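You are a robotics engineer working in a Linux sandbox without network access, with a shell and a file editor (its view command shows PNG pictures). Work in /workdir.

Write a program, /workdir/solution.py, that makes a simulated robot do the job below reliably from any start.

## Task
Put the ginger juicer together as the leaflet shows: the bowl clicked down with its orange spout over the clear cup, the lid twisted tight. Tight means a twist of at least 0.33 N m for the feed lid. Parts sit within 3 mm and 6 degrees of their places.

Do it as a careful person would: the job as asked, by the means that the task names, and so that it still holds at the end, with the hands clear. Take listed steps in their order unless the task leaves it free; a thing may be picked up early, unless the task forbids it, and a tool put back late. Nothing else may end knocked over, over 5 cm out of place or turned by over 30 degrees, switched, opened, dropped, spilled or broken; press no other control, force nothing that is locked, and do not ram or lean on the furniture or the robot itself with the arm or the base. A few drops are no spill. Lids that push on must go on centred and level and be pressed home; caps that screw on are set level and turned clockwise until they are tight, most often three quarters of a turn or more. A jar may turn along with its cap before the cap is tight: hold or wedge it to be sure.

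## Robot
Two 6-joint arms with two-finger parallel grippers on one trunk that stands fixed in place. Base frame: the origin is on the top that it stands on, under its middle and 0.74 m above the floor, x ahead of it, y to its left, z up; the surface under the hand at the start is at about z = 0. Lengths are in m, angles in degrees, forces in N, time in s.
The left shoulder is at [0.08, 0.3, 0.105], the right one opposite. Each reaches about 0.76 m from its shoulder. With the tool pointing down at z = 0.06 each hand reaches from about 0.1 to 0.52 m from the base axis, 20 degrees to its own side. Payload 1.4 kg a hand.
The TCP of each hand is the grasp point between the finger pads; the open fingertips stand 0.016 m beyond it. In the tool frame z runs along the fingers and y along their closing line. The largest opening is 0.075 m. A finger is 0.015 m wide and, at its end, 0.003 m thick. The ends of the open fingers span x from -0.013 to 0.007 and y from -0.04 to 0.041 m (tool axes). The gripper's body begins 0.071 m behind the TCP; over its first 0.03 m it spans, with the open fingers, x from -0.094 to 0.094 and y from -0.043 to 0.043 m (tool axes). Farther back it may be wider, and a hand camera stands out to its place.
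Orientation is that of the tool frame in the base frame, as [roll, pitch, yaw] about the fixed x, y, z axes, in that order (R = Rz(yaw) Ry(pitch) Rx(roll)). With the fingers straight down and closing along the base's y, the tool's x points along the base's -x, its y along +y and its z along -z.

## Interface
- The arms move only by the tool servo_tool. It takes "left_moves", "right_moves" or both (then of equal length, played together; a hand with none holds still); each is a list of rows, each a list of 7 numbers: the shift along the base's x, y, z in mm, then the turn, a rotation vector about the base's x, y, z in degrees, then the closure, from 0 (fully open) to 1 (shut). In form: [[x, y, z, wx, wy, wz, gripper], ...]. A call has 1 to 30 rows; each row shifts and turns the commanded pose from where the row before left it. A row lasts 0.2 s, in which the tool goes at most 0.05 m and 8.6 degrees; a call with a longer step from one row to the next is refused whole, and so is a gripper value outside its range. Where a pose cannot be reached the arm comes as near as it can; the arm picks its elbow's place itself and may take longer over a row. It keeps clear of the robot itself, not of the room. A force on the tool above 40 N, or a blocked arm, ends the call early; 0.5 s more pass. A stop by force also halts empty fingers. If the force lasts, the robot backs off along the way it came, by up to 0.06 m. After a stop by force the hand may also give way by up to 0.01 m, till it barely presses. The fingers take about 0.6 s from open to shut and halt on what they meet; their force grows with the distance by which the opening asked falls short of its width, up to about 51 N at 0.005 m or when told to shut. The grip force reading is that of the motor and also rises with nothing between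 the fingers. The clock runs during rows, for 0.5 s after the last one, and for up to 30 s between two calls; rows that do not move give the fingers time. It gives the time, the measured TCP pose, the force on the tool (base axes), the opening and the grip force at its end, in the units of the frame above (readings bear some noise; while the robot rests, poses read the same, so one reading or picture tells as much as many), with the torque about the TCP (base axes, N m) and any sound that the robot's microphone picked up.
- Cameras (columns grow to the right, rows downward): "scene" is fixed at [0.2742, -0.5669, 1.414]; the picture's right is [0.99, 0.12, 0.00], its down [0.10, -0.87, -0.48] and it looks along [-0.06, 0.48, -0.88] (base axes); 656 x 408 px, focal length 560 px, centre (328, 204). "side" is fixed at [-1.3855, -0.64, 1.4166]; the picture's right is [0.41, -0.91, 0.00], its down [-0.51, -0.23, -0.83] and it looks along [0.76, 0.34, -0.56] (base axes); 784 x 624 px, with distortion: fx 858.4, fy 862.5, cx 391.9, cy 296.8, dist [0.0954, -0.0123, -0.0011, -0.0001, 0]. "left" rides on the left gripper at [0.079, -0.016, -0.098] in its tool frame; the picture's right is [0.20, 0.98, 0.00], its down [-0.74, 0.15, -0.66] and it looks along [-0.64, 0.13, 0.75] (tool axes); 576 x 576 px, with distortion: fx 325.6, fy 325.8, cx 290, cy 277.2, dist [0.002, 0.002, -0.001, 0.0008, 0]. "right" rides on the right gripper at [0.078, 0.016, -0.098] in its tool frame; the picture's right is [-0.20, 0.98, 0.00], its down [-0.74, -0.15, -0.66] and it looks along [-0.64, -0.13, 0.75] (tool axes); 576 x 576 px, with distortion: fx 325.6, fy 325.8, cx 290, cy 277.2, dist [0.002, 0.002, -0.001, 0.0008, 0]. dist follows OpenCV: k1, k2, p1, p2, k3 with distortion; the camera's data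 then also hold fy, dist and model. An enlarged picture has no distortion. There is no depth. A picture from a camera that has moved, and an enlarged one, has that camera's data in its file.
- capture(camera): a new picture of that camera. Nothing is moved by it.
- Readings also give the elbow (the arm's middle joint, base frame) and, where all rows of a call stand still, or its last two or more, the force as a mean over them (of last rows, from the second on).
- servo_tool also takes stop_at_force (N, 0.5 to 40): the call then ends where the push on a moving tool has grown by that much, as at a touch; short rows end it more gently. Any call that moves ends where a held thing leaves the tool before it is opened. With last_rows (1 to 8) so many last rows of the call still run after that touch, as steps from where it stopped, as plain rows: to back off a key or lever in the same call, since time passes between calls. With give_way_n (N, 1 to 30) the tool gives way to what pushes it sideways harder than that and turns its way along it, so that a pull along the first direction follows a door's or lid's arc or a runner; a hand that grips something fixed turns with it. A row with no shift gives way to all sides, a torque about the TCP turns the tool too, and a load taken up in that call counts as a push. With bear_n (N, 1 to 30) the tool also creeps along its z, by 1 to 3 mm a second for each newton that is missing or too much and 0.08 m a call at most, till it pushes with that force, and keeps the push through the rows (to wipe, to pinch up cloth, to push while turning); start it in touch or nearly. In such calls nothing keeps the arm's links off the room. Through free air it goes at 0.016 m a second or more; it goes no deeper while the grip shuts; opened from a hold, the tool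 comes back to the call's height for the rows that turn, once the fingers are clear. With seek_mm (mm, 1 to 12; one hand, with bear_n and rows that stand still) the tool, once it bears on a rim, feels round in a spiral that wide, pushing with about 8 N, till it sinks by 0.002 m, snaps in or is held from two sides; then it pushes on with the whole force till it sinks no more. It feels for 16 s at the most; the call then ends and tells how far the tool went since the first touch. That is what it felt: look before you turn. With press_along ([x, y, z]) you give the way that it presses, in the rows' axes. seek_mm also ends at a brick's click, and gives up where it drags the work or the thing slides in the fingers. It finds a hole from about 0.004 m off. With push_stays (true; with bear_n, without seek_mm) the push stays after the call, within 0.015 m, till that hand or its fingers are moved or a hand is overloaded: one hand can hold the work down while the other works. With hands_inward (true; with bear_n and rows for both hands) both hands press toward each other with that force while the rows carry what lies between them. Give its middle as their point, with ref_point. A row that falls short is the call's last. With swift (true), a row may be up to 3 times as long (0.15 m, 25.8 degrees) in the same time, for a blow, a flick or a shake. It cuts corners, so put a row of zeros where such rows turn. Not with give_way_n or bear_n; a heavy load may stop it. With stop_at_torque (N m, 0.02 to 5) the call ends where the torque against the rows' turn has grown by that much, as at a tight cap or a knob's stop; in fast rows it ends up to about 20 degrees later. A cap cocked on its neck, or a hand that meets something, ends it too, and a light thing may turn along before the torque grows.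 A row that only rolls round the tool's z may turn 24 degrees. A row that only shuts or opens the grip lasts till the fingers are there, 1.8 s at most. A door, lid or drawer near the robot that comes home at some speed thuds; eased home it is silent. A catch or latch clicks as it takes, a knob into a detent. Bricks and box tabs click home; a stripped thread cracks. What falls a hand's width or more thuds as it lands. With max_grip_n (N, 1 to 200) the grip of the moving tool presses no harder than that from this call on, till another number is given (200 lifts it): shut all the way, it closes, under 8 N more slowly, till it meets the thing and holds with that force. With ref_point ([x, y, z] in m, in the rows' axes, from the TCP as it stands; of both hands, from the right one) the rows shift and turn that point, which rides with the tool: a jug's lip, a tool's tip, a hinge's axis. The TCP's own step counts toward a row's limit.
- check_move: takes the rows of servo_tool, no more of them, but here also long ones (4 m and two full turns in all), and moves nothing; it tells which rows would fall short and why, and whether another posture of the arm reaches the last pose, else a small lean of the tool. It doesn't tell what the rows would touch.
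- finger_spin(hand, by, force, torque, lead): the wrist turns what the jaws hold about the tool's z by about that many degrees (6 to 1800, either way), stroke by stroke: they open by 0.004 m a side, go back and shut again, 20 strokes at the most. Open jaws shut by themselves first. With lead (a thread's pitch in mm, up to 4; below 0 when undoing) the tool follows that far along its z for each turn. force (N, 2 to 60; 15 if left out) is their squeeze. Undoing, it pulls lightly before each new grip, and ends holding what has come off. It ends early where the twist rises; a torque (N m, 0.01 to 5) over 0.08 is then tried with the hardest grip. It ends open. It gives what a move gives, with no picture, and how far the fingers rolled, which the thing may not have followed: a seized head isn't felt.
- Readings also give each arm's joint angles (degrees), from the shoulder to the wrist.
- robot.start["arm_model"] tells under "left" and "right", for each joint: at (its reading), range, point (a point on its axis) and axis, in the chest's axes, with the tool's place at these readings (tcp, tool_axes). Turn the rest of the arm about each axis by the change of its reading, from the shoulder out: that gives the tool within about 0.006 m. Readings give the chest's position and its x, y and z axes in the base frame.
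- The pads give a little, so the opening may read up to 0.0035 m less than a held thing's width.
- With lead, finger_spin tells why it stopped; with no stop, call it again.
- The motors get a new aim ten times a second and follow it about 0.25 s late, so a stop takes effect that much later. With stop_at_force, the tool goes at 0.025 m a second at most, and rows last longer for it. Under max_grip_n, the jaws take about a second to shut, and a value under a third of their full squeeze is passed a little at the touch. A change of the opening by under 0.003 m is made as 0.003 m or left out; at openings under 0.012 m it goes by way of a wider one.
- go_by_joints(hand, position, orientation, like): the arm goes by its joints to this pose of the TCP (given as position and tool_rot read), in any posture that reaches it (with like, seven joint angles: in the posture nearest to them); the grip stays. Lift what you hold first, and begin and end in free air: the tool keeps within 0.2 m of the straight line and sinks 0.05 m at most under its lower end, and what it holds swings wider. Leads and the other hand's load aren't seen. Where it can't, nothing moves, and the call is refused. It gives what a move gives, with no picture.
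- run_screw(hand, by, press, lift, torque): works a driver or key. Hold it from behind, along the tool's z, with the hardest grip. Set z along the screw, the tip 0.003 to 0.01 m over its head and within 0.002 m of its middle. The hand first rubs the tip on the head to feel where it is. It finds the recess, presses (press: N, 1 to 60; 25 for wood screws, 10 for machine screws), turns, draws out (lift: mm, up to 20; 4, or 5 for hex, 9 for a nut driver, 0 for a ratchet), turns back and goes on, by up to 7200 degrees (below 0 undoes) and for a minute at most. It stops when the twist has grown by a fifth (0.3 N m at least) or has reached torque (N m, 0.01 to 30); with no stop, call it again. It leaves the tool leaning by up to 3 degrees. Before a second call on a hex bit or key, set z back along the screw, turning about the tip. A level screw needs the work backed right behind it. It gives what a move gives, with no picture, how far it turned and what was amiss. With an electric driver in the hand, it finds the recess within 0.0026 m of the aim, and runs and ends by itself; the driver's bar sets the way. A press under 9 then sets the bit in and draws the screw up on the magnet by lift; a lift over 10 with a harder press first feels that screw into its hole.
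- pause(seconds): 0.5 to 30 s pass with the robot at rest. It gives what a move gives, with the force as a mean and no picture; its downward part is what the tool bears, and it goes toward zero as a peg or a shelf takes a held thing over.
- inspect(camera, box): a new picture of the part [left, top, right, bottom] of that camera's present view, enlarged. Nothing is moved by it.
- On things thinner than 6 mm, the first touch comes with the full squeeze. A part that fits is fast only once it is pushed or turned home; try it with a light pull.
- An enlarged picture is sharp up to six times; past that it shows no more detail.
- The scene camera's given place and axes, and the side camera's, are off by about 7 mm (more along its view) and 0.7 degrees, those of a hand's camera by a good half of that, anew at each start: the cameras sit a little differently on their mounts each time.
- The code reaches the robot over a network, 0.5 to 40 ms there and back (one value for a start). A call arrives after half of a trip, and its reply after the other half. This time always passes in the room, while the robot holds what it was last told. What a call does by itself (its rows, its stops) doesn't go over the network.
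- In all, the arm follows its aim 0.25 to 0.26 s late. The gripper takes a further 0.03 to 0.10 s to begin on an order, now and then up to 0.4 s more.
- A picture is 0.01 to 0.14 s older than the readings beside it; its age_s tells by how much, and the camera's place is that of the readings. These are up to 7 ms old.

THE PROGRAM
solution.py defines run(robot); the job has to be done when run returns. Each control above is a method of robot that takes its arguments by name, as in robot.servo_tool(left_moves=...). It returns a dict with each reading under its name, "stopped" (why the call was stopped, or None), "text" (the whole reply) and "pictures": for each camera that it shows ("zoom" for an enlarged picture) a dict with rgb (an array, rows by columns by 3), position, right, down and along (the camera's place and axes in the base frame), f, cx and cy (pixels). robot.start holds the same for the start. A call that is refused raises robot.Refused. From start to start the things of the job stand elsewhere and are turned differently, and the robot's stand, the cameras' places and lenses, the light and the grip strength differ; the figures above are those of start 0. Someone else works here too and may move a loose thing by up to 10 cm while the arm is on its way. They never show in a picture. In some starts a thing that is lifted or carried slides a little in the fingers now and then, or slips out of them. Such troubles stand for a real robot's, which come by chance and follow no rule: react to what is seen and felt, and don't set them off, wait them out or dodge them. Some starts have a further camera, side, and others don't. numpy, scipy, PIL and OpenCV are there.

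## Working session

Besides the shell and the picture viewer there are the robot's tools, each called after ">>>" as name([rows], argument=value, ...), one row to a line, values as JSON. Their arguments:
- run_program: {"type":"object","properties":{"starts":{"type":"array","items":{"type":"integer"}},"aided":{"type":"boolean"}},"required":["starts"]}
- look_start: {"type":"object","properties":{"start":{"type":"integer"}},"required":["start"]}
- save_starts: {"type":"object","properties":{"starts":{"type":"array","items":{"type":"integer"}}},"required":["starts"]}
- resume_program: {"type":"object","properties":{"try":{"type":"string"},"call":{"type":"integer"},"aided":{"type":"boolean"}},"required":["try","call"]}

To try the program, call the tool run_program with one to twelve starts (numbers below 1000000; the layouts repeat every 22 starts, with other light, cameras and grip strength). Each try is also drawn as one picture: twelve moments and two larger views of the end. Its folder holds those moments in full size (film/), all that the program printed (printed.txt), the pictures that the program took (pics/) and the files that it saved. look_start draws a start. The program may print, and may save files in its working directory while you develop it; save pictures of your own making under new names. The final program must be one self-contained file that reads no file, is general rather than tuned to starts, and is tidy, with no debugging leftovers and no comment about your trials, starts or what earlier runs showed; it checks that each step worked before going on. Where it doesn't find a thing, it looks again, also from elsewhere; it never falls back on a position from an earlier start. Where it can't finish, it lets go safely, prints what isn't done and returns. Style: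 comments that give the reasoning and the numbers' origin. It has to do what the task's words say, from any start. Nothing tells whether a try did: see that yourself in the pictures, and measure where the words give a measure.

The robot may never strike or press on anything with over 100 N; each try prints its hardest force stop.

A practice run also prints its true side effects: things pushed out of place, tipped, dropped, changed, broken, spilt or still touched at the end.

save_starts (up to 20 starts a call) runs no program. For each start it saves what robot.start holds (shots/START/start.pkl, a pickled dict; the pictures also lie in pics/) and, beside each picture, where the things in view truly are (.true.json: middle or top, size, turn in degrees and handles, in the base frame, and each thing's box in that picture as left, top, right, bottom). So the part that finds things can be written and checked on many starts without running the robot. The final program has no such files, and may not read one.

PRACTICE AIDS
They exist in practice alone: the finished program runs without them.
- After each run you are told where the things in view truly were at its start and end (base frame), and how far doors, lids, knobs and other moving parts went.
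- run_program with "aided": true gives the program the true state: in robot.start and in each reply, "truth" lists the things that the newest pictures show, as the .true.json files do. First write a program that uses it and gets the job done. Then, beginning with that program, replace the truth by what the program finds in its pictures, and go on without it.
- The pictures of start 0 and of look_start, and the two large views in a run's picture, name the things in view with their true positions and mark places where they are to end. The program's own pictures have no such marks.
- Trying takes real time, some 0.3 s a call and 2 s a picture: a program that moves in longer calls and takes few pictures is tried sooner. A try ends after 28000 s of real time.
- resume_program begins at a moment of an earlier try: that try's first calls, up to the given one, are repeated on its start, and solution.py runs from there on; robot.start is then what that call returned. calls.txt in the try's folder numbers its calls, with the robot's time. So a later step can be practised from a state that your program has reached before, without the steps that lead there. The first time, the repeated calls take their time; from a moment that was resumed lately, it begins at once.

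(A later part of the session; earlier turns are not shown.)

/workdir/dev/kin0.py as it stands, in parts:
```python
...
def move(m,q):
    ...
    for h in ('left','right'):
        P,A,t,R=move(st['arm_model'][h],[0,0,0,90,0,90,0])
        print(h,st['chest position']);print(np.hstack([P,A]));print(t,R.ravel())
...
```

```bash
mkdir -p /workdir/src; cd /workdir/src
cat > p1_geometry.py <<'EOF'
"""Puts the ginger juicer together, in the order of its leaflet.

The arms' readings are off by degrees, and the parts fit with a play of 1 to 2 mm. So everything
is measured with the two hand cameras, by laying the parts' known outlines over the edges in the
pictures. The base serves as the gauge from which each arm's errors are learnt. While one hand
sets a part in, the other hand's camera watches from the side.

Lengths are in metres and angles in radians; tables of shapes are written in millimetres.
A frame is a 4 x 4 matrix. Most functions also take arrays of frames or postures.
"""
from dataclasses import dataclass

import cv2
import numpy as np
from scipy.optimize import least_squares
from scipy.spatial.transform import Rotation

MM, DEG = 1e-3, np.pi / 180
UP = np.array([0.0, 0.0, 1.0])


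class Trouble(Exception):
    """A step did not work; the message says what was seen or felt."""


# ---------------------------------------------------------------------------------------------
# Frames
# ---------------------------------------------------------------------------------------------

def spin(axis, angle):
    """The rotation about x, y or z (axis 0, 1 or 2)."""
    angle = np.asarray(angle, float)
    i, j = (axis + 1) % 3, (axis + 2) % 3
    R = np.zeros(angle.shape + (3, 3))
    R[..., axis, axis] = 1
    R[..., i, i] = R[..., j, j] = np.cos(angle)
    R[..., j, i], R[..., i, j] = np.sin(angle), -np.sin(angle)
    return R


def frame(R=np.eye(3), p=(0, 0, 0)):
    p = np.asarray(p, float)
    T = np.zeros(np.broadcast_shapes(R.shape[:-2], p.shape[:-1]) + (4, 4))
    T[..., :3, :3], T[..., :3, 3], T[..., 3, 3] = R, p, 1
    return T


def inverse(T):
    R = np.swapaxes(T[..., :3, :3], -1, -2)
    return frame(R, -(R @ T[..., :3, 3:])[..., 0])


def carry(T, points):
    """Points given in frame T, in the frame that T is given in."""
    return points @ np.swapaxes(T[..., :3, :3], -1, -2) + T[..., None, :3, 3]


def twist(v):
    """The frame of a shift v[:3] and a rotation vector v[3:]."""
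    return frame(Rotation.from_rotvec(v[..., 3:]).as_matrix(), v[..., :3])


def untwist(T):
    return np.concatenate([T[..., :3, 3], Rotation.from_matrix(T[..., :3, :3]).as_rotvec()], -1)


def raised(T, height):
    return frame(p=np.multiply.outer(height, UP)) @ T


def turned(T, angle):
    """T turned about its own z."""
    return T @ frame(spin(2, angle))


def heading(T):
    return np.arctan2(T[..., 1, 0], T[..., 0, 0])


def lean(T):
    return np.arccos(np.clip(T[..., 2, 2], -1, 1))


def standing(T):
    """T set upright on the table."""
    return frame(spin(2, heading(T)), T[..., :3, 3] * [1, 1, 0])


def wrap(angle):
    return (angle + np.pi) % (2 * np.pi) - np.pi


def length(v):
    return np.linalg.norm(v, axis=-1)


def unit(v):
    return v / np.maximum(length(v), 1e-12)[..., None]


def grid(*axes):
    """All combinations of the given values, one to a row."""
    return np.stack(np.meshgrid(*axes, indexing="ij"), -1).reshape(-1, len(axes)).astype(float)


def spread(shift, turn):
    """Six standard deviations from those of the shifts (mm) and of the turns (degrees)."""
    return np.r_[np.broadcast_to(shift, 3) * MM, np.broadcast_to(turn, 3) * DEG] + 1e-7


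# ---------------------------------------------------------------------------------------------
# The arm's build. Lengths and ranges are those of robot.start["arm_model"]; side is 1 for the
# left arm and -1 for its mirror image. A posture q holds the six joints that move.
# ---------------------------------------------------------------------------------------------

SHOULDER_OFFSET, UPPER_ARM, FOREARM, WRIST = 0.02, 0.264, np.array([0.245, 0, 0.060]), 0.074
TCP_FROM_WRIST = np.array([0.044, 0.0, 0.1663])
# The elbow (third) and the wrist's yaw (fifth) are kept from where the arm is singular.
JOINT_RANGE = np.array([[-148, -88, 22, -88, 12, -118], [173, 118, 175, 88, 168, 118]]) * DEG


def foot(side):
    return np.array([0.06, 0.3 * side, 0.105])


def link_frames(side, q):
    """The frames of the upper arm, the forearm, the wrist and the tool."""
    q = np.moveaxis(q, -1, 0)
    upper = frame(spin(2, -side * q[0]), foot(side)) @ frame(spin(1, q[1]), (SHOULDER_OFFSET, 0, 0))
    fore = upper @ frame(spin(1, q[2] - np.pi / 2), (0, 0, UPPER_ARM))
    wrist = fore @ frame(spin(1, q[3]), FOREARM)
    roll = spin(2, side * (q[4] - np.pi / 2)) @ spin(0, -side * q[5]) @ spin(1, np.pi / 2)
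    return upper, fore, wrist, wrist @ frame(roll, (WRIST, 0, 0)) @ frame(p=TCP_FROM_WRIST)


def posture_for(side, T):
    """The posture that puts the tool at T; NaN where it is out of reach."""
    R = T[..., :3, :3]
    x, y, z = np.moveaxis(T[..., :3, 3] - R @ TCP_FROM_WRIST - foot(side), -1, 0)
    azimuth = np.arctan2(y, x)
    # What is left of the rotation is pitch (joints 2 to 4), yaw (joint 5) and roll (joint 6).
    M = spin(2, -azimuth) @ R @ spin(1, -np.pi / 2)
    pitch = wrap(np.arctan2(-M[..., 2, 0], M[..., 0, 0]) - np.pi / 2) + np.pi / 2
    yaw = np.arcsin(np.clip(M[..., 1, 0], -1, 1))
    roll = np.arctan2(-M[..., 1, 2], M[..., 1, 1])
    out, up = np.hypot(x, y) - SHOULDER_OFFSET - WRIST * np.cos(pitch), z + WRIST * np.sin(pitch)
    a, b, c = UPPER_ARM, length(FOREARM), np.hypot(out, up)
    with np.errstate(invalid="ignore"):
        shoulder = np.arctan2(out, up) - np.arccos((a * a + c * c - b * b) / (2 * a * c))
        elbow = np.pi - np.arccos((a * a + b * b - c * c) / (2 * a * b))
    elbow = elbow + np.arctan2(FOREARM[2], FOREARM[0])
    return np.stack([-side * azimuth, shoulder, elbow, pitch - shoulder - elbow + np.pi / 2,
                     np.pi / 2 + side * yaw, -side * roll], -1)


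def joint_room(q):
    """How far the posture is from the nearest end of a joint's range."""
    return np.nan_to_num(np.minimum(q - JOINT_RANGE[0], JOINT_RANGE[1] - q), nan=-np.pi).min(-1)


def camera_mount(side):
    """The hand camera's frame (right, down, along) in the tool frame, as the robot gives it."""
    along = unit(np.array([-0.643, 0.133 * side, 0.754]))
    down = unit(np.cross(along, [0.2026 * side, 0.979, 0]))
    return frame(np.c_[np.cross(down, along), down, along], (0.0785, -0.0164 * side, -0.0976))


# Cross sections of a finger, measured in pictures: z, least x, most x, thickness (tool frame).
FINGER = np.array([(15, -6, 8, 2.5), (-12.5, -26, 8, 6.4), (-34, -46, 8, 15.5),
                   (-48, -93, 8, 21.5), (-71, -93, 5, 25)]) * MM
FULL_WIDTH = 0.075


def finger_corners(width, levels=FINGER[:, 0]):
    """The corners of both fingers' cross sections at these z: (finger, level, corner, xyz)."""
    back, front, thick = (np.interp(-levels, -FINGER[:, 0], FINGER[:, k]) for k in (1, 2, 3))
    one = np.array([[x, width / 2 + y, levels] for x in (back, front) for y in (0 * thick, thick)])
    one = one.transpose(2, 0, 1)
    return np.array([one, one * [1, -1, 1]])


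def ball_chain(start, end, radius, count):
    return np.c_[np.linspace(start, end, count), np.full(count, radius)] * MM


def hand_balls(side, width):
    """Balls (x, y, z, radius) that stand for the gripper and its camera, in the tool frame."""
    corners = finger_corners(width, np.array([15, 8, 0, -12, -24, -36, -48, -66]) * MM)
    points = np.vstack([corners.reshape(-1, 3), (corners[:, 4:, 1] + corners[:, 4:, 3]).reshape(-1, 3) / 2])
    body = np.c_[grid([-80, -44, -8], [-34, 0, 34], [-76]), np.full(9, 17)] * MM
    camera = ball_chain((30, -8 * side, -95), (84, -17 * side, -103), 0, 3)
    camera[:, 3] = np.array([12, 12, 27]) * MM
    return np.vstack([np.c_[points, np.zeros(len(points))], body, camera,
                      ball_chain((-44, 0, -110), (-44, 0, -170), 36, 3)])


# Balls for the upper arm, the forearm and the wrist, in their frames.
LINK_BALLS = (ball_chain((0, 0, 0), (0, 0, 264), 45, 6),
              ball_chain((45, 0, 55), (245, 0, 60), 42, 5),
              ball_chain((37, 0, 0), (74, 0, 0), 42, 2))
EOF
cat > p2_shapes.py <<'EOF'


# ---------------------------------------------------------------------------------------------
# The things' shapes, measured in enlarged pictures from many sides
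# ---------------------------------------------------------------------------------------------

class Lathed:
    """A body of revolution about the z of frame `at`.

    profile: corners (radius, z), counter-clockwise, so that the outside is met going up.
    quiet:   corners that make no edge in a picture.
    rough:   sides whose silhouette is not the profile's.
    gap:     half the width of a cut right through the body along x.
    """

    def __init__(self, profile, at=np.eye(4), clear=False, quiet=(), rough=(), gap=0):
        self.profile = np.array(profile, float) * MM
        self.at, self.clear, self.quiet, self.rough, self.gap = at, clear, quiet, rough, gap * MM
        self.sides = np.roll(self.profile, -1, 0) - self.profile
        self.normals = unit(self.sides[:, ::-1] * [1, -1])

    def edges(self, eye, step):
        """Points on the rims and on the silhouette seen from eye, their tangents and normals."""
        eye = carry(inverse(self.at), eye[None])[0]
        eye_radius, eye_angle = max(length(eye[:2]), 1e-6), np.arctan2(eye[1], eye[0])
        rows = [np.zeros((0, 8))]  # radius, z, angle; tangent (out, up, around); normal (out, up)
        for i, (corner, side, normal) in enumerate(zip(self.profile, self.sides, self.normals)):
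            if corner[0] > 0 and i not in self.quiet:
                count = max(8, int(2 * np.pi * corner[0] / step))
                rim = np.tile(np.r_[corner, 0, 0, 0, 1, unit(normal + self.normals[i - 1])], (count, 1))
                rim[:, 2] = (np.arange(count) + 0.37 * i) * 2 * np.pi / count
                rows.append(rim)
            if normal[0] > 0.2 and i not in self.rough:
                # The silhouette lies where the line of sight is square to the normal.
                cos = (normal @ corner - normal[1] * eye[2]) / (normal[0] * eye_radius)
                count = round(length(side) / step)
                for sign in (-1, 1) if abs(cos) < 0.98 and count else ():
                    line = np.tile(np.r_[corner, eye_angle + sign * np.arccos(cos), unit(side), 0, normal],
                                   (count, 1))
                    line[:, :2] += np.outer((np.arange(count) + 0.5) / count, side)
                    rows.append(line)
        rows = np.vstack(rows)
        r, z, angle, out, up, around, n_out, n_up = rows[abs(rows[:, 0] * np.sin(rows[:, 2])) >= self.gap].T
        c, s, R = np.cos(angle), np.sin(angle), self.at[:3, :3].T
        return (carry(self.at, np.c_[r * c, r * s, z]),
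                np.c_[out * c - around * s, out * s + around * c, up] @ R,
                np.c_[n_out * c, n_out * s, n_up] @ R)

    def hides(self, points, eye):
        """Whether the line from each point to the eye crosses one of the profile's cones."""
        if self.clear:
            return np.zeros(len(points), bool)
        local = carry(inverse(self.at), np.vstack([points, eye]))
        (x, y, z), (dx, dy, dz) = local[:-1].T[..., None], (local[-1] - local[:-1]).T[..., None]
        (r0, z0), (dr, rise) = self.profile.T, self.sides.T
        rise = np.where(rise == 0, 2e-5, rise)  # a flat ring is taken as a very flat cone
        e, f = r0 + dr / rise * (z - z0), dr / rise * dz
        a, b, c = dx * dx + dy * dy - f * f, x * dx + y * dy - e * f, x * x + y * y - e * e
        with np.errstate(invalid="ignore", divide="ignore"):
            t = (-b + np.multiply.outer([-1, 1], np.sqrt(b * b - a * c))) / a
        u = (z + t * dz - z0) / rise
        return ((t > 0) & (t < 1) & (u >= 0) & (u <= 1)).any((0, 2))


class Slab:
    """A flat thing with a clockwise outline in the xy plane of frame `at`; it hides nothing."""

    def __init__(self, outline, thickness, at=np.eye(4)):
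        self.corners, self.thickness, self.at = np.array(outline, float) * MM, thickness * MM, at

    def edges(self, eye, step):
        eye = carry(inverse(self.at), eye[None])[0]
        rows = []
        for start, end in zip(self.corners, np.roll(self.corners, -1, 0)):
            along = unit(end - start)
            normal = np.array([-along[1], along[0]])
            # The silhouette is the lower edge on the near side and the upper edge on the far side.
            z = 0.3 * MM if (eye[:2] - start) @ normal > 0 else self.thickness - 0.4 * MM
            count = max(1, round(length(end - start) / step))
            rows += [[*(start + u * (end - start)), z, *along, 0, *normal, 0]
                     for u in (np.arange(count) + 0.5) / count]
        rows, R = np.array(rows), self.at[:3, :3].T
        return carry(self.at, rows[:, :3]), rows[:, 3:6] @ R, rows[:, 6:] @ R

    def hides(self, points, eye):
        return np.zeros(len(points), bool)


def tube(inner, outer, low, high, **options):
    return Lathed([(outer, low), (outer, high), (inner, high), (inner, low)], **options)


def spout(sign):
    return Lathed([(0, 58), (7.3, 58), (7.3, 100), (0, 100)], quiet=(1, 2),
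                  at=frame(spin(1, sign * np.pi / 2), (0, 0, 10 * MM)))


RING_OFFSET = 108 * MM  # from the base's axis to each cup's ring; the orange one lies toward +x
CUP = [(0, 0), (25.8, 0), (28.5, 80), (25.8, 80), (23.5, 2), (0, 2)]
PLATE_QUARTER = np.array([(48, 76), (56, 74.5), (125, 50), (135, 45), (142, 37), (146, 24)])
PLATE_HALF = np.vstack([PLATE_QUARTER, PLATE_QUARTER[::-1] * [1, -1]])
MOTOR = Lathed([(0, 12), (68.2, 12), (64.8, 115), (0, 115)])
LEAFLET_WIDTH, LEAFLET_SLOPE, LEAFLET_LEAN = 420, 282, 20 * DEG

# Every shape stands on z = 0 about its own z axis. The bowl's orange spout points along +x.
SHAPES = {
    "motor": [MOTOR, tube(59.5, 64.7, 115, 127.5, quiet=(0,))],
    "base": [MOTOR, tube(59.5, 64.7, 115, 127.5, quiet=(0,), gap=14),
             Slab(np.vstack([PLATE_HALF, -PLATE_HALF]), 12),
             tube(28, 31.5, 12, 16, quiet=(0, 3), at=frame(p=(RING_OFFSET, 0, 0))),
             tube(28, 31.5, 12, 16, quiet=(0, 3), at=frame(p=(-RING_OFFSET, 0, 0)))],
    "juice cup": [Lathed(CUP, clear=True)],
    "pulp cup": [Lathed(CUP, quiet=(4,))],
    "bowl": [tube(55, 58, 5, 66, clear=True, quiet=(0, 3)), spout(1), spout(-1),
             Lathed([(9.5, 0), (58, 0), (58, 5), (34.5, 5), (34.5, 11), (31.5, 11), (31.5, 5), (9.5, 5)],
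                    quiet=(0, 3, 6))],
    "cage": [tube(48.9, 53.8, 0, 8), tube(48.9, 53.8, 60, 70)],
    "strainer": [Lathed([(9, 0), (30, 0), (30, 10), (45.5, 62), (47, 62), (47, 80), (43, 80), (43, 62),
                         (27, 10), (27, 3), (9, 3)], quiet=(0, 3, 9))],
    "auger": [Lathed([(0, 0), (23, 0), (30.4, 54), (26, 61), (9, 63), (9, 82), (0, 82)], rough=(1,))],
    "lid": [Lathed([(59.5, 0), (62.5, 0), (62.5, 36.5), (24.2, 46.5), (24.2, 100), (21.2, 100),
                    (21.2, 43), (59.5, 33)], quiet=(0, 7))],
    "pusher": [Lathed([(0, 0), (19, 0), (19, 55), (24, 55), (24, 61), (13, 61), (14.4, 80.4), (12, 83),
                       (0, 83)], quiet=(2,))],
    # The printed face rises from the leaflet's y axis and leans back toward +x.
    "leaflet": [Slab(grid([0, LEAFLET_SLOPE], [-LEAFLET_WIDTH / 2, LEAFLET_WIDTH / 2])[[0, 1, 3, 2]], 0.7,
                     at=frame(spin(1, LEAFLET_LEAN - np.pi / 2)))],
}

# For keeping clear, each thing is a set of upright tubes: x, y, inner and outer radius, z from, z to.
BULK = {name: np.array(tubes, float) * MM for name, tubes in {
    "base": [(0, 0, 0, 68, 0, 115), (0, 0, 59, 66, 115, 128), (0, 0, 0, 8, 115, 151),
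             (-95, 0, 0, 55, 0, 16), (95, 0, 0, 55, 0, 16)],
    "juice cup": [(0, 0, 25, 28.5, 0, 80)],
    "pulp cup": [(0, 0, 25, 28.5, 0, 80)],
    "bowl": [(0, 0, 55, 58, 0, 66), (0, 0, 0, 58, 0, 11)]
            + [(x, 0, 0, 10, 0, 18) for x in (-100, -84, -68, 68, 84, 100)],
    "cage": [(0, 0, 49, 54, 0, 70)],
    "strainer": [(0, 0, 43, 47, 62, 80), (0, 0, 0, 45, 0, 55)],
    "auger": [(0, 0, 0, 33, 0, 57), (0, 0, 0, 26, 57, 62), (0, 0, 0, 9, 62, 82)],
    "lid": [(0, 0, 0, 62.5, 0, 40), (0, 0, 0, 45, 40, 46), (0, 0, 0, 24.2, 46, 100)],
    "pusher": [(0, 0, 0, 19, 0, 55), (0, 0, 0, 24, 55, 61), (0, 0, 0, 14.4, 61, 83)],
}.items()}


def height_of(name):
    return BULK[name][:, 5].max()


def part_balls(name):
    """Balls on the outside of a part, in its own frame."""
    points = [np.zeros((1, 3))]
    for x, y, _, radius, low, high in BULK[name]:
        angle, z = grid(np.linspace(0, 2 * np.pi, 3 + int(radius / (6 * MM)), endpoint=False),
                        np.linspace(low, high, 1 + int(np.ceil((high - low) / (40 * MM))))).T
        points.append(np.c_[x + radius * np.cos(angle), y + radius * np.sin(angle), z])
    points = np.vstack(points)
    return np.c_[points, np.zeros(len(points))]
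EOF
cat > p3_vision.py <<'EOF'


# ---------------------------------------------------------------------------------------------
# Seeing: outlines laid over edges. Edges, unlike colours, stand glare and colour casts.
# ---------------------------------------------------------------------------------------------

def sample(image, pixels):
    """The image's values at any array of (column, row), interpolated."""
    flat = pixels.reshape(-1, 2).astype(np.float32)
    # OpenCV wants the points as a picture of limited size.
    padded = np.vstack([flat, np.zeros((1024 - len(flat) % 1024, 2), np.float32)]).reshape(-1, 1024, 2)
    values = cv2.remap(image, padded, None, cv2.INTER_LINEAR, borderMode=cv2.BORDER_REPLICATE)
    return values.reshape(padded.size // 2, -1)[:len(flat)].reshape(pixels.shape[:-1] + image.shape[2:])


def edge_normals(points, tangents):
    """The direction across an edge in the picture; both arguments in the camera's frame."""
    along = unit(tangents[..., :2] * points[..., 2:] - points[..., :2] * tangents[..., 2:])
    return along[..., ::-1] * [1, -1]


class View:
    """A hand camera's picture with the arm and the posture that it was taken in."""

    def __init__(self, picture, arm):
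        self.arm, self.q = arm, arm.q.copy()
        self.image = cv2.GaussianBlur(picture["rgb"].astype(np.float32), (0, 0), 0.8)
        self.focal = np.array([picture["f"], picture.get("fy", picture["f"])])
        self.centre = np.array([picture["cx"], picture["cy"]]) - 0.5  # pixels are counted from their middles
        self.distortion = picture.get("dist", np.zeros(5))
        self.free = np.ones(self.image.shape[:2], np.uint8)
        self.fields = {}

    @property
    def camera(self):
        return self.arm.camera(self.q)

    def project(self, points):
        """Pixels of points given in the camera's frame."""
        x, y = np.moveaxis(points[..., :2] / np.maximum(points[..., 2:], 1 * MM), -1, 0)
        k1, k2, p1, p2 = self.distortion[:4]
        x, y = np.clip(x, -2, 2), np.clip(y, -2, 2)  # the lens model holds only near the picture
        r2 = x * x + y * y
        gain = 1 + r2 * (k1 + k2 * r2) + 2 * (p1 * y + p2 * x)
        return np.stack([x * gain + p2 * r2, y * gain + p1 * r2], -1) * self.focal + self.centre

    def blank_out(self, width, balls):
        """Marks what the camera's own gripper and the given balls cover."""
        to_camera = inverse(self.arm.mount)
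        pieces = [finger[k:k + 2].reshape(-1, 3) for finger in finger_corners(width) for k in range(len(FINGER) - 1)]
        pieces.append(grid([-93, 8], [-65, 65], [-58, -110]) * MM)
        for piece in pieces:
            hull = cv2.convexHull(self.project(carry(to_camera, piece)).astype(np.int32))
            cv2.fillConvexPoly(self.free, hull, 0)
        centres = carry(inverse(self.camera), balls[:, :3])
        for centre, pixel, radius in zip(centres, self.project(centres), balls[:, 3] + 8 * MM):
            if centre[2] > 0.45 * length(centre):
                cv2.circle(self.free, pixel.astype(int).tolist(), int(self.focal[0] * radius / centre[2]), 0, -1)
        rim = 2 * int(self.focal[0] * 0.012) + 1  # 1.5 mm at the fingertips
        self.free = cv2.erode(self.free, np.ones((rim, rim), np.uint8))
        self.free[:4] = self.free[-4:] = self.free[:, :4] = self.free[:, -4:] = 0

    def shows(self, pixels):
        column, row = np.moveaxis(np.clip(pixels, 0, np.array(self.free.shape[::-1]) - 1).astype(int), -1, 0)
        return self.free[row, column] > 0

    def colours(self, points):
        """The colours at those of the points that the picture shows."""
        pixels = self.project(carry(inverse(self.camera), points))
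        return sample(self.image, pixels[self.shows(pixels)])

    def agreement(self, points, tangents, blur):
        """From -1 to 1: how well edges within `blur` pixels run along the given ones."""
        level = max(0, round(2 * np.log2(blur)))
        if level not in self.fields:
            gx, gy = (cv2.Sobel(self.image, cv2.CV_32F, k, 1 - k, scale=1 / 8) for k in (1, 0))
            xx, xy, yy = (gx * gx).sum(2), (gx * gy).sum(2), (gy * gy).sum(2)
            # The doubled angle makes light-dark and dark-light alike. Slopes over 3 grey levels a
            # pixel, which is above the grain, all count the same, so that clear parts show too.
            field = np.dstack([xx - yy, 2 * xy]) / (xx + yy + 3.0 ** 2)[..., None]
            self.fields[level] = cv2.GaussianBlur(field, (0, 0), 2 ** (level / 2))
        pixels = self.project(points)
        (nx, ny), field = np.moveaxis(edge_normals(points, tangents), -1, 0), sample(self.fields[level], pixels)
        return field[..., 0] * (nx * nx - ny * ny) + field[..., 1] * 2 * nx * ny, self.shows(pixels)

    def nearest_edges(self, pixels, normals, scale):
        """For each pixel the way to the best edge along its normal, and a weight from 0 to 1."""
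        steps = np.arange(-np.ceil(2.5 * scale) - 2, np.ceil(2.5 * scale) + 2.5)
        beside = np.array([-1.5, 0, 1.5])[:, None] * (normals[:, ::-1] * [-1, 1])[:, None, None]
        strip = sample(self.image, pixels[:, None, None] + steps[:, None, None] * normals[:, None, None] + beside)
        slope = length(strip[:, 2:].mean(2) - strip[:, :-2].mean(2)) / 2
        before, here, after = slope[:, :-2], slope[:, 1:-1], slope[:, 2:]
        sideways = length(strip[:, 2:-2, 2] - strip[:, 2:-2, 0]) / 3
        peak = (here > before) & (here >= after) & (sideways < here / 2)
        offset = steps[2:-2] + peak * (before - after) / np.minimum(2 * (before - 2 * here + after), -1e-6)
        weight = peak * here ** 2 / (here ** 2 + 3.0 ** 2) * np.exp(-(offset / scale) ** 2 / 2)
        best = np.arange(len(pixels)), weight.argmax(1)
        return offset[best], weight[best]


def outline(name, poses, camera, step):
    """Points and tangents, in its own frame, of those edges of a thing that nothing in poses hides."""
    eye = camera[:3, 3]
    local_eye = carry(inverse(poses[name]), eye[None])[0]
    points, tangents, normals = map(np.vstack, zip(*(body.edges(local_eye, step) for body in SHAPES[name])))
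    off_surface = carry(poses[name], points + 0.4 * MM * normals)
    seen = (off_surface - eye) @ camera[:3, 2] > 30 * MM
    for other, pose in poses.items():
        local = carry(inverse(pose), np.vstack([off_surface, eye]))
        for body in SHAPES[other]:
            seen[seen] = ~body.hides(local[:-1][seen], local[-1])
    return points[seen], tangents[seen]


def scan(views, name, poses, moves, blur):
    """Scores the thing's pose in poses after each of the moves (frames, in its own axes).

    blur (m) is how far an edge may be off and still count. The score is the mean agreement of
    the edges in view, pulled toward 0 where less than one whole outline is seen.
    """
    total, seen = np.zeros(len(moves)), np.zeros(len(moves))
    for view in views:
        camera = view.camera
        points, tangents = outline(name, poses, camera, 10 * MM)
        to_camera = inverse(camera) @ poses[name]
        middle = carry(to_camera, np.array([[0, 0, 40 * MM]]))[0]
        if len(points) == 0 or middle[2] < 0.3 * length(middle):
            continue
        T = to_camera @ moves
        value, shown = view.agreement(carry(T, points), tangents @ np.swapaxes(T[:, :3, :3], 1, 2),
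                                      blur * view.focal[0] / middle[2])
        total += (value * shown).mean(1)
        seen += shown.mean(1)
    return total / (seen + 0.3)


@dataclass
class Fit:
    poses: dict        # of all things, the fitted ones updated
    support: dict      # for each thing, the share of its edges in view that the pictures bear out
    seen: dict         # for each thing, how many whole outlines the pictures show
    information: dict  # for each fitted thing, the inverse covariance of its twist


def fit(views, poses, loose, anchors=(), reach=4 * MM, camera_spread=spread(1.0, 0.2)):
    """Moves the things in loose (name: standard deviations in its axes) onto the pictures' edges.

    The anchors stay put and only tell the cameras' own small errors; those of the arm model are
    about 1 mm and 0.2 degrees. Each round matches edges and takes a Gauss-Newton step, while the
    matching distance shrinks from reach to about a pixel.
    """
    stations = list({(view.arm.name, *view.q): view.camera for view in views}.items())
    slot = {key: 6 * k for k, key in enumerate([*loose, *dict(stations)])}
    prior = np.concatenate([*loose.values()] + [camera_spread] * len(stations)) ** -2.0
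    state, now = np.zeros(len(prior)), dict(poses)
    for distance in np.r_[np.geomspace(reach, 0.4 * MM, 8), 0.4 * MM]:
        H, g = np.diag(prior), -prior * state
        hits, counts, seen = ({name: 0.0 for name in [*loose, *anchors]} for _ in range(3))
        for view in views:
            k = slot[(view.arm.name, *view.q)]
            camera = view.camera @ twist(state[k:k + 6])
            for name in hits:
                T = inverse(camera) @ now[name]
                own, tangents = outline(name, now, camera, max(2.5 * MM, 4 * length(T[:3, 3]) / view.focal[0]))
                points = carry(T, own)
                pixels = view.project(points)
                shown = view.shows(pixels)
                if shown.sum() < 8:
                    continue
                own, points, pixels = own[shown], points[shown], pixels[shown]
                normals = edge_normals(points, tangents[shown] @ T[:3, :3].T)
                per_metre = view.focal[0] / np.median(points[:, 2])
                offset, weight = view.nearest_edges(pixels, normals, np.hypot(0.6, distance * per_metre))
                hits[name], counts[name] = hits[name] + weight.sum(), counts[name] + len(weight)
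                seen[name] += shown.mean()
                # How the edge moves across itself when its point moves, in pixels a metre.
                pull = np.c_[normals, -(normals * points[:, :2]).sum(1) / points[:, 2]] * view.focal[0] / points[:, 2:]
                J = np.zeros((len(points), len(state)))
                J[:, k:k + 6] = -np.c_[pull, np.cross(points, pull)]
                if name in loose:
                    pull = pull @ T[:3, :3]
                    J[:, slot[name]:slot[name] + 6] = np.c_[pull, np.cross(own, pull)]
                # Neighbouring points err together: by about half a pixel and 0.3 mm, six at a time.
                weight = weight / (6 * (0.5 ** 2 + (0.3 * MM * per_metre) ** 2))
                H += J.T @ (J * weight[:, None])
                g += J.T @ (weight * offset)
        state += np.linalg.solve(H, g)
        now.update({name: poses[name] @ twist(state[slot[name]:slot[name] + 6]) for name in loose})
    covariance = np.linalg.inv(H)
    return Fit(now, {name: hits[name] / max(counts[name], 1) for name in hits}, seen,
               {name: np.linalg.inv(covariance[slot[name]:, slot[name]:][:6, :6]) for name in loose})


# The fingers' edges as the hand camera sees them: x, distance out from the pad, z (tool frame).
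FINGER_OUTLINE = np.array([(-36, 0.6, -21.5), (-6, -0.7, 13), (8, -0.7, 15.5), (7.7, 1.9, 13.5),
                           (8, 6.4, -12.5), (7.8, 21.5, -48), (4.7, 24.7, -54)]) * MM


def find_mount(views, width):
    """Where the camera truly sits on its gripper, told by the fingers in its own pictures."""
    sides = np.diff(FINGER_OUTLINE, axis=0)
    points = np.vstack([FINGER_OUTLINE[:-1] + u * sides for u in np.arange(0.05, 1, 0.1)]) + [0, width / 2, 0]
    tangents = np.tile(sides, (10, 1))
    points, tangents = np.vstack([points, points * [1, -1, 1]]), np.vstack([tangents, tangents * [1, -1, 1]])
    mount = camera_mount(views[0].arm.side)
    for step, count in ((1.5 * MM, 7), (0.4 * MM, 3)):
        mounts = frame(p=grid(*[np.arange(-count, count + 1) * step] * 3)) @ mount
        score = sum(view.agreement(carry(inverse(mounts), points), tangents @ mount[:3, :3], 1.5)[0].mean(1)
                    for view in views)
        mount = mounts[score.argmax()]
    return mount
EOF
```

```text
(no output)
```

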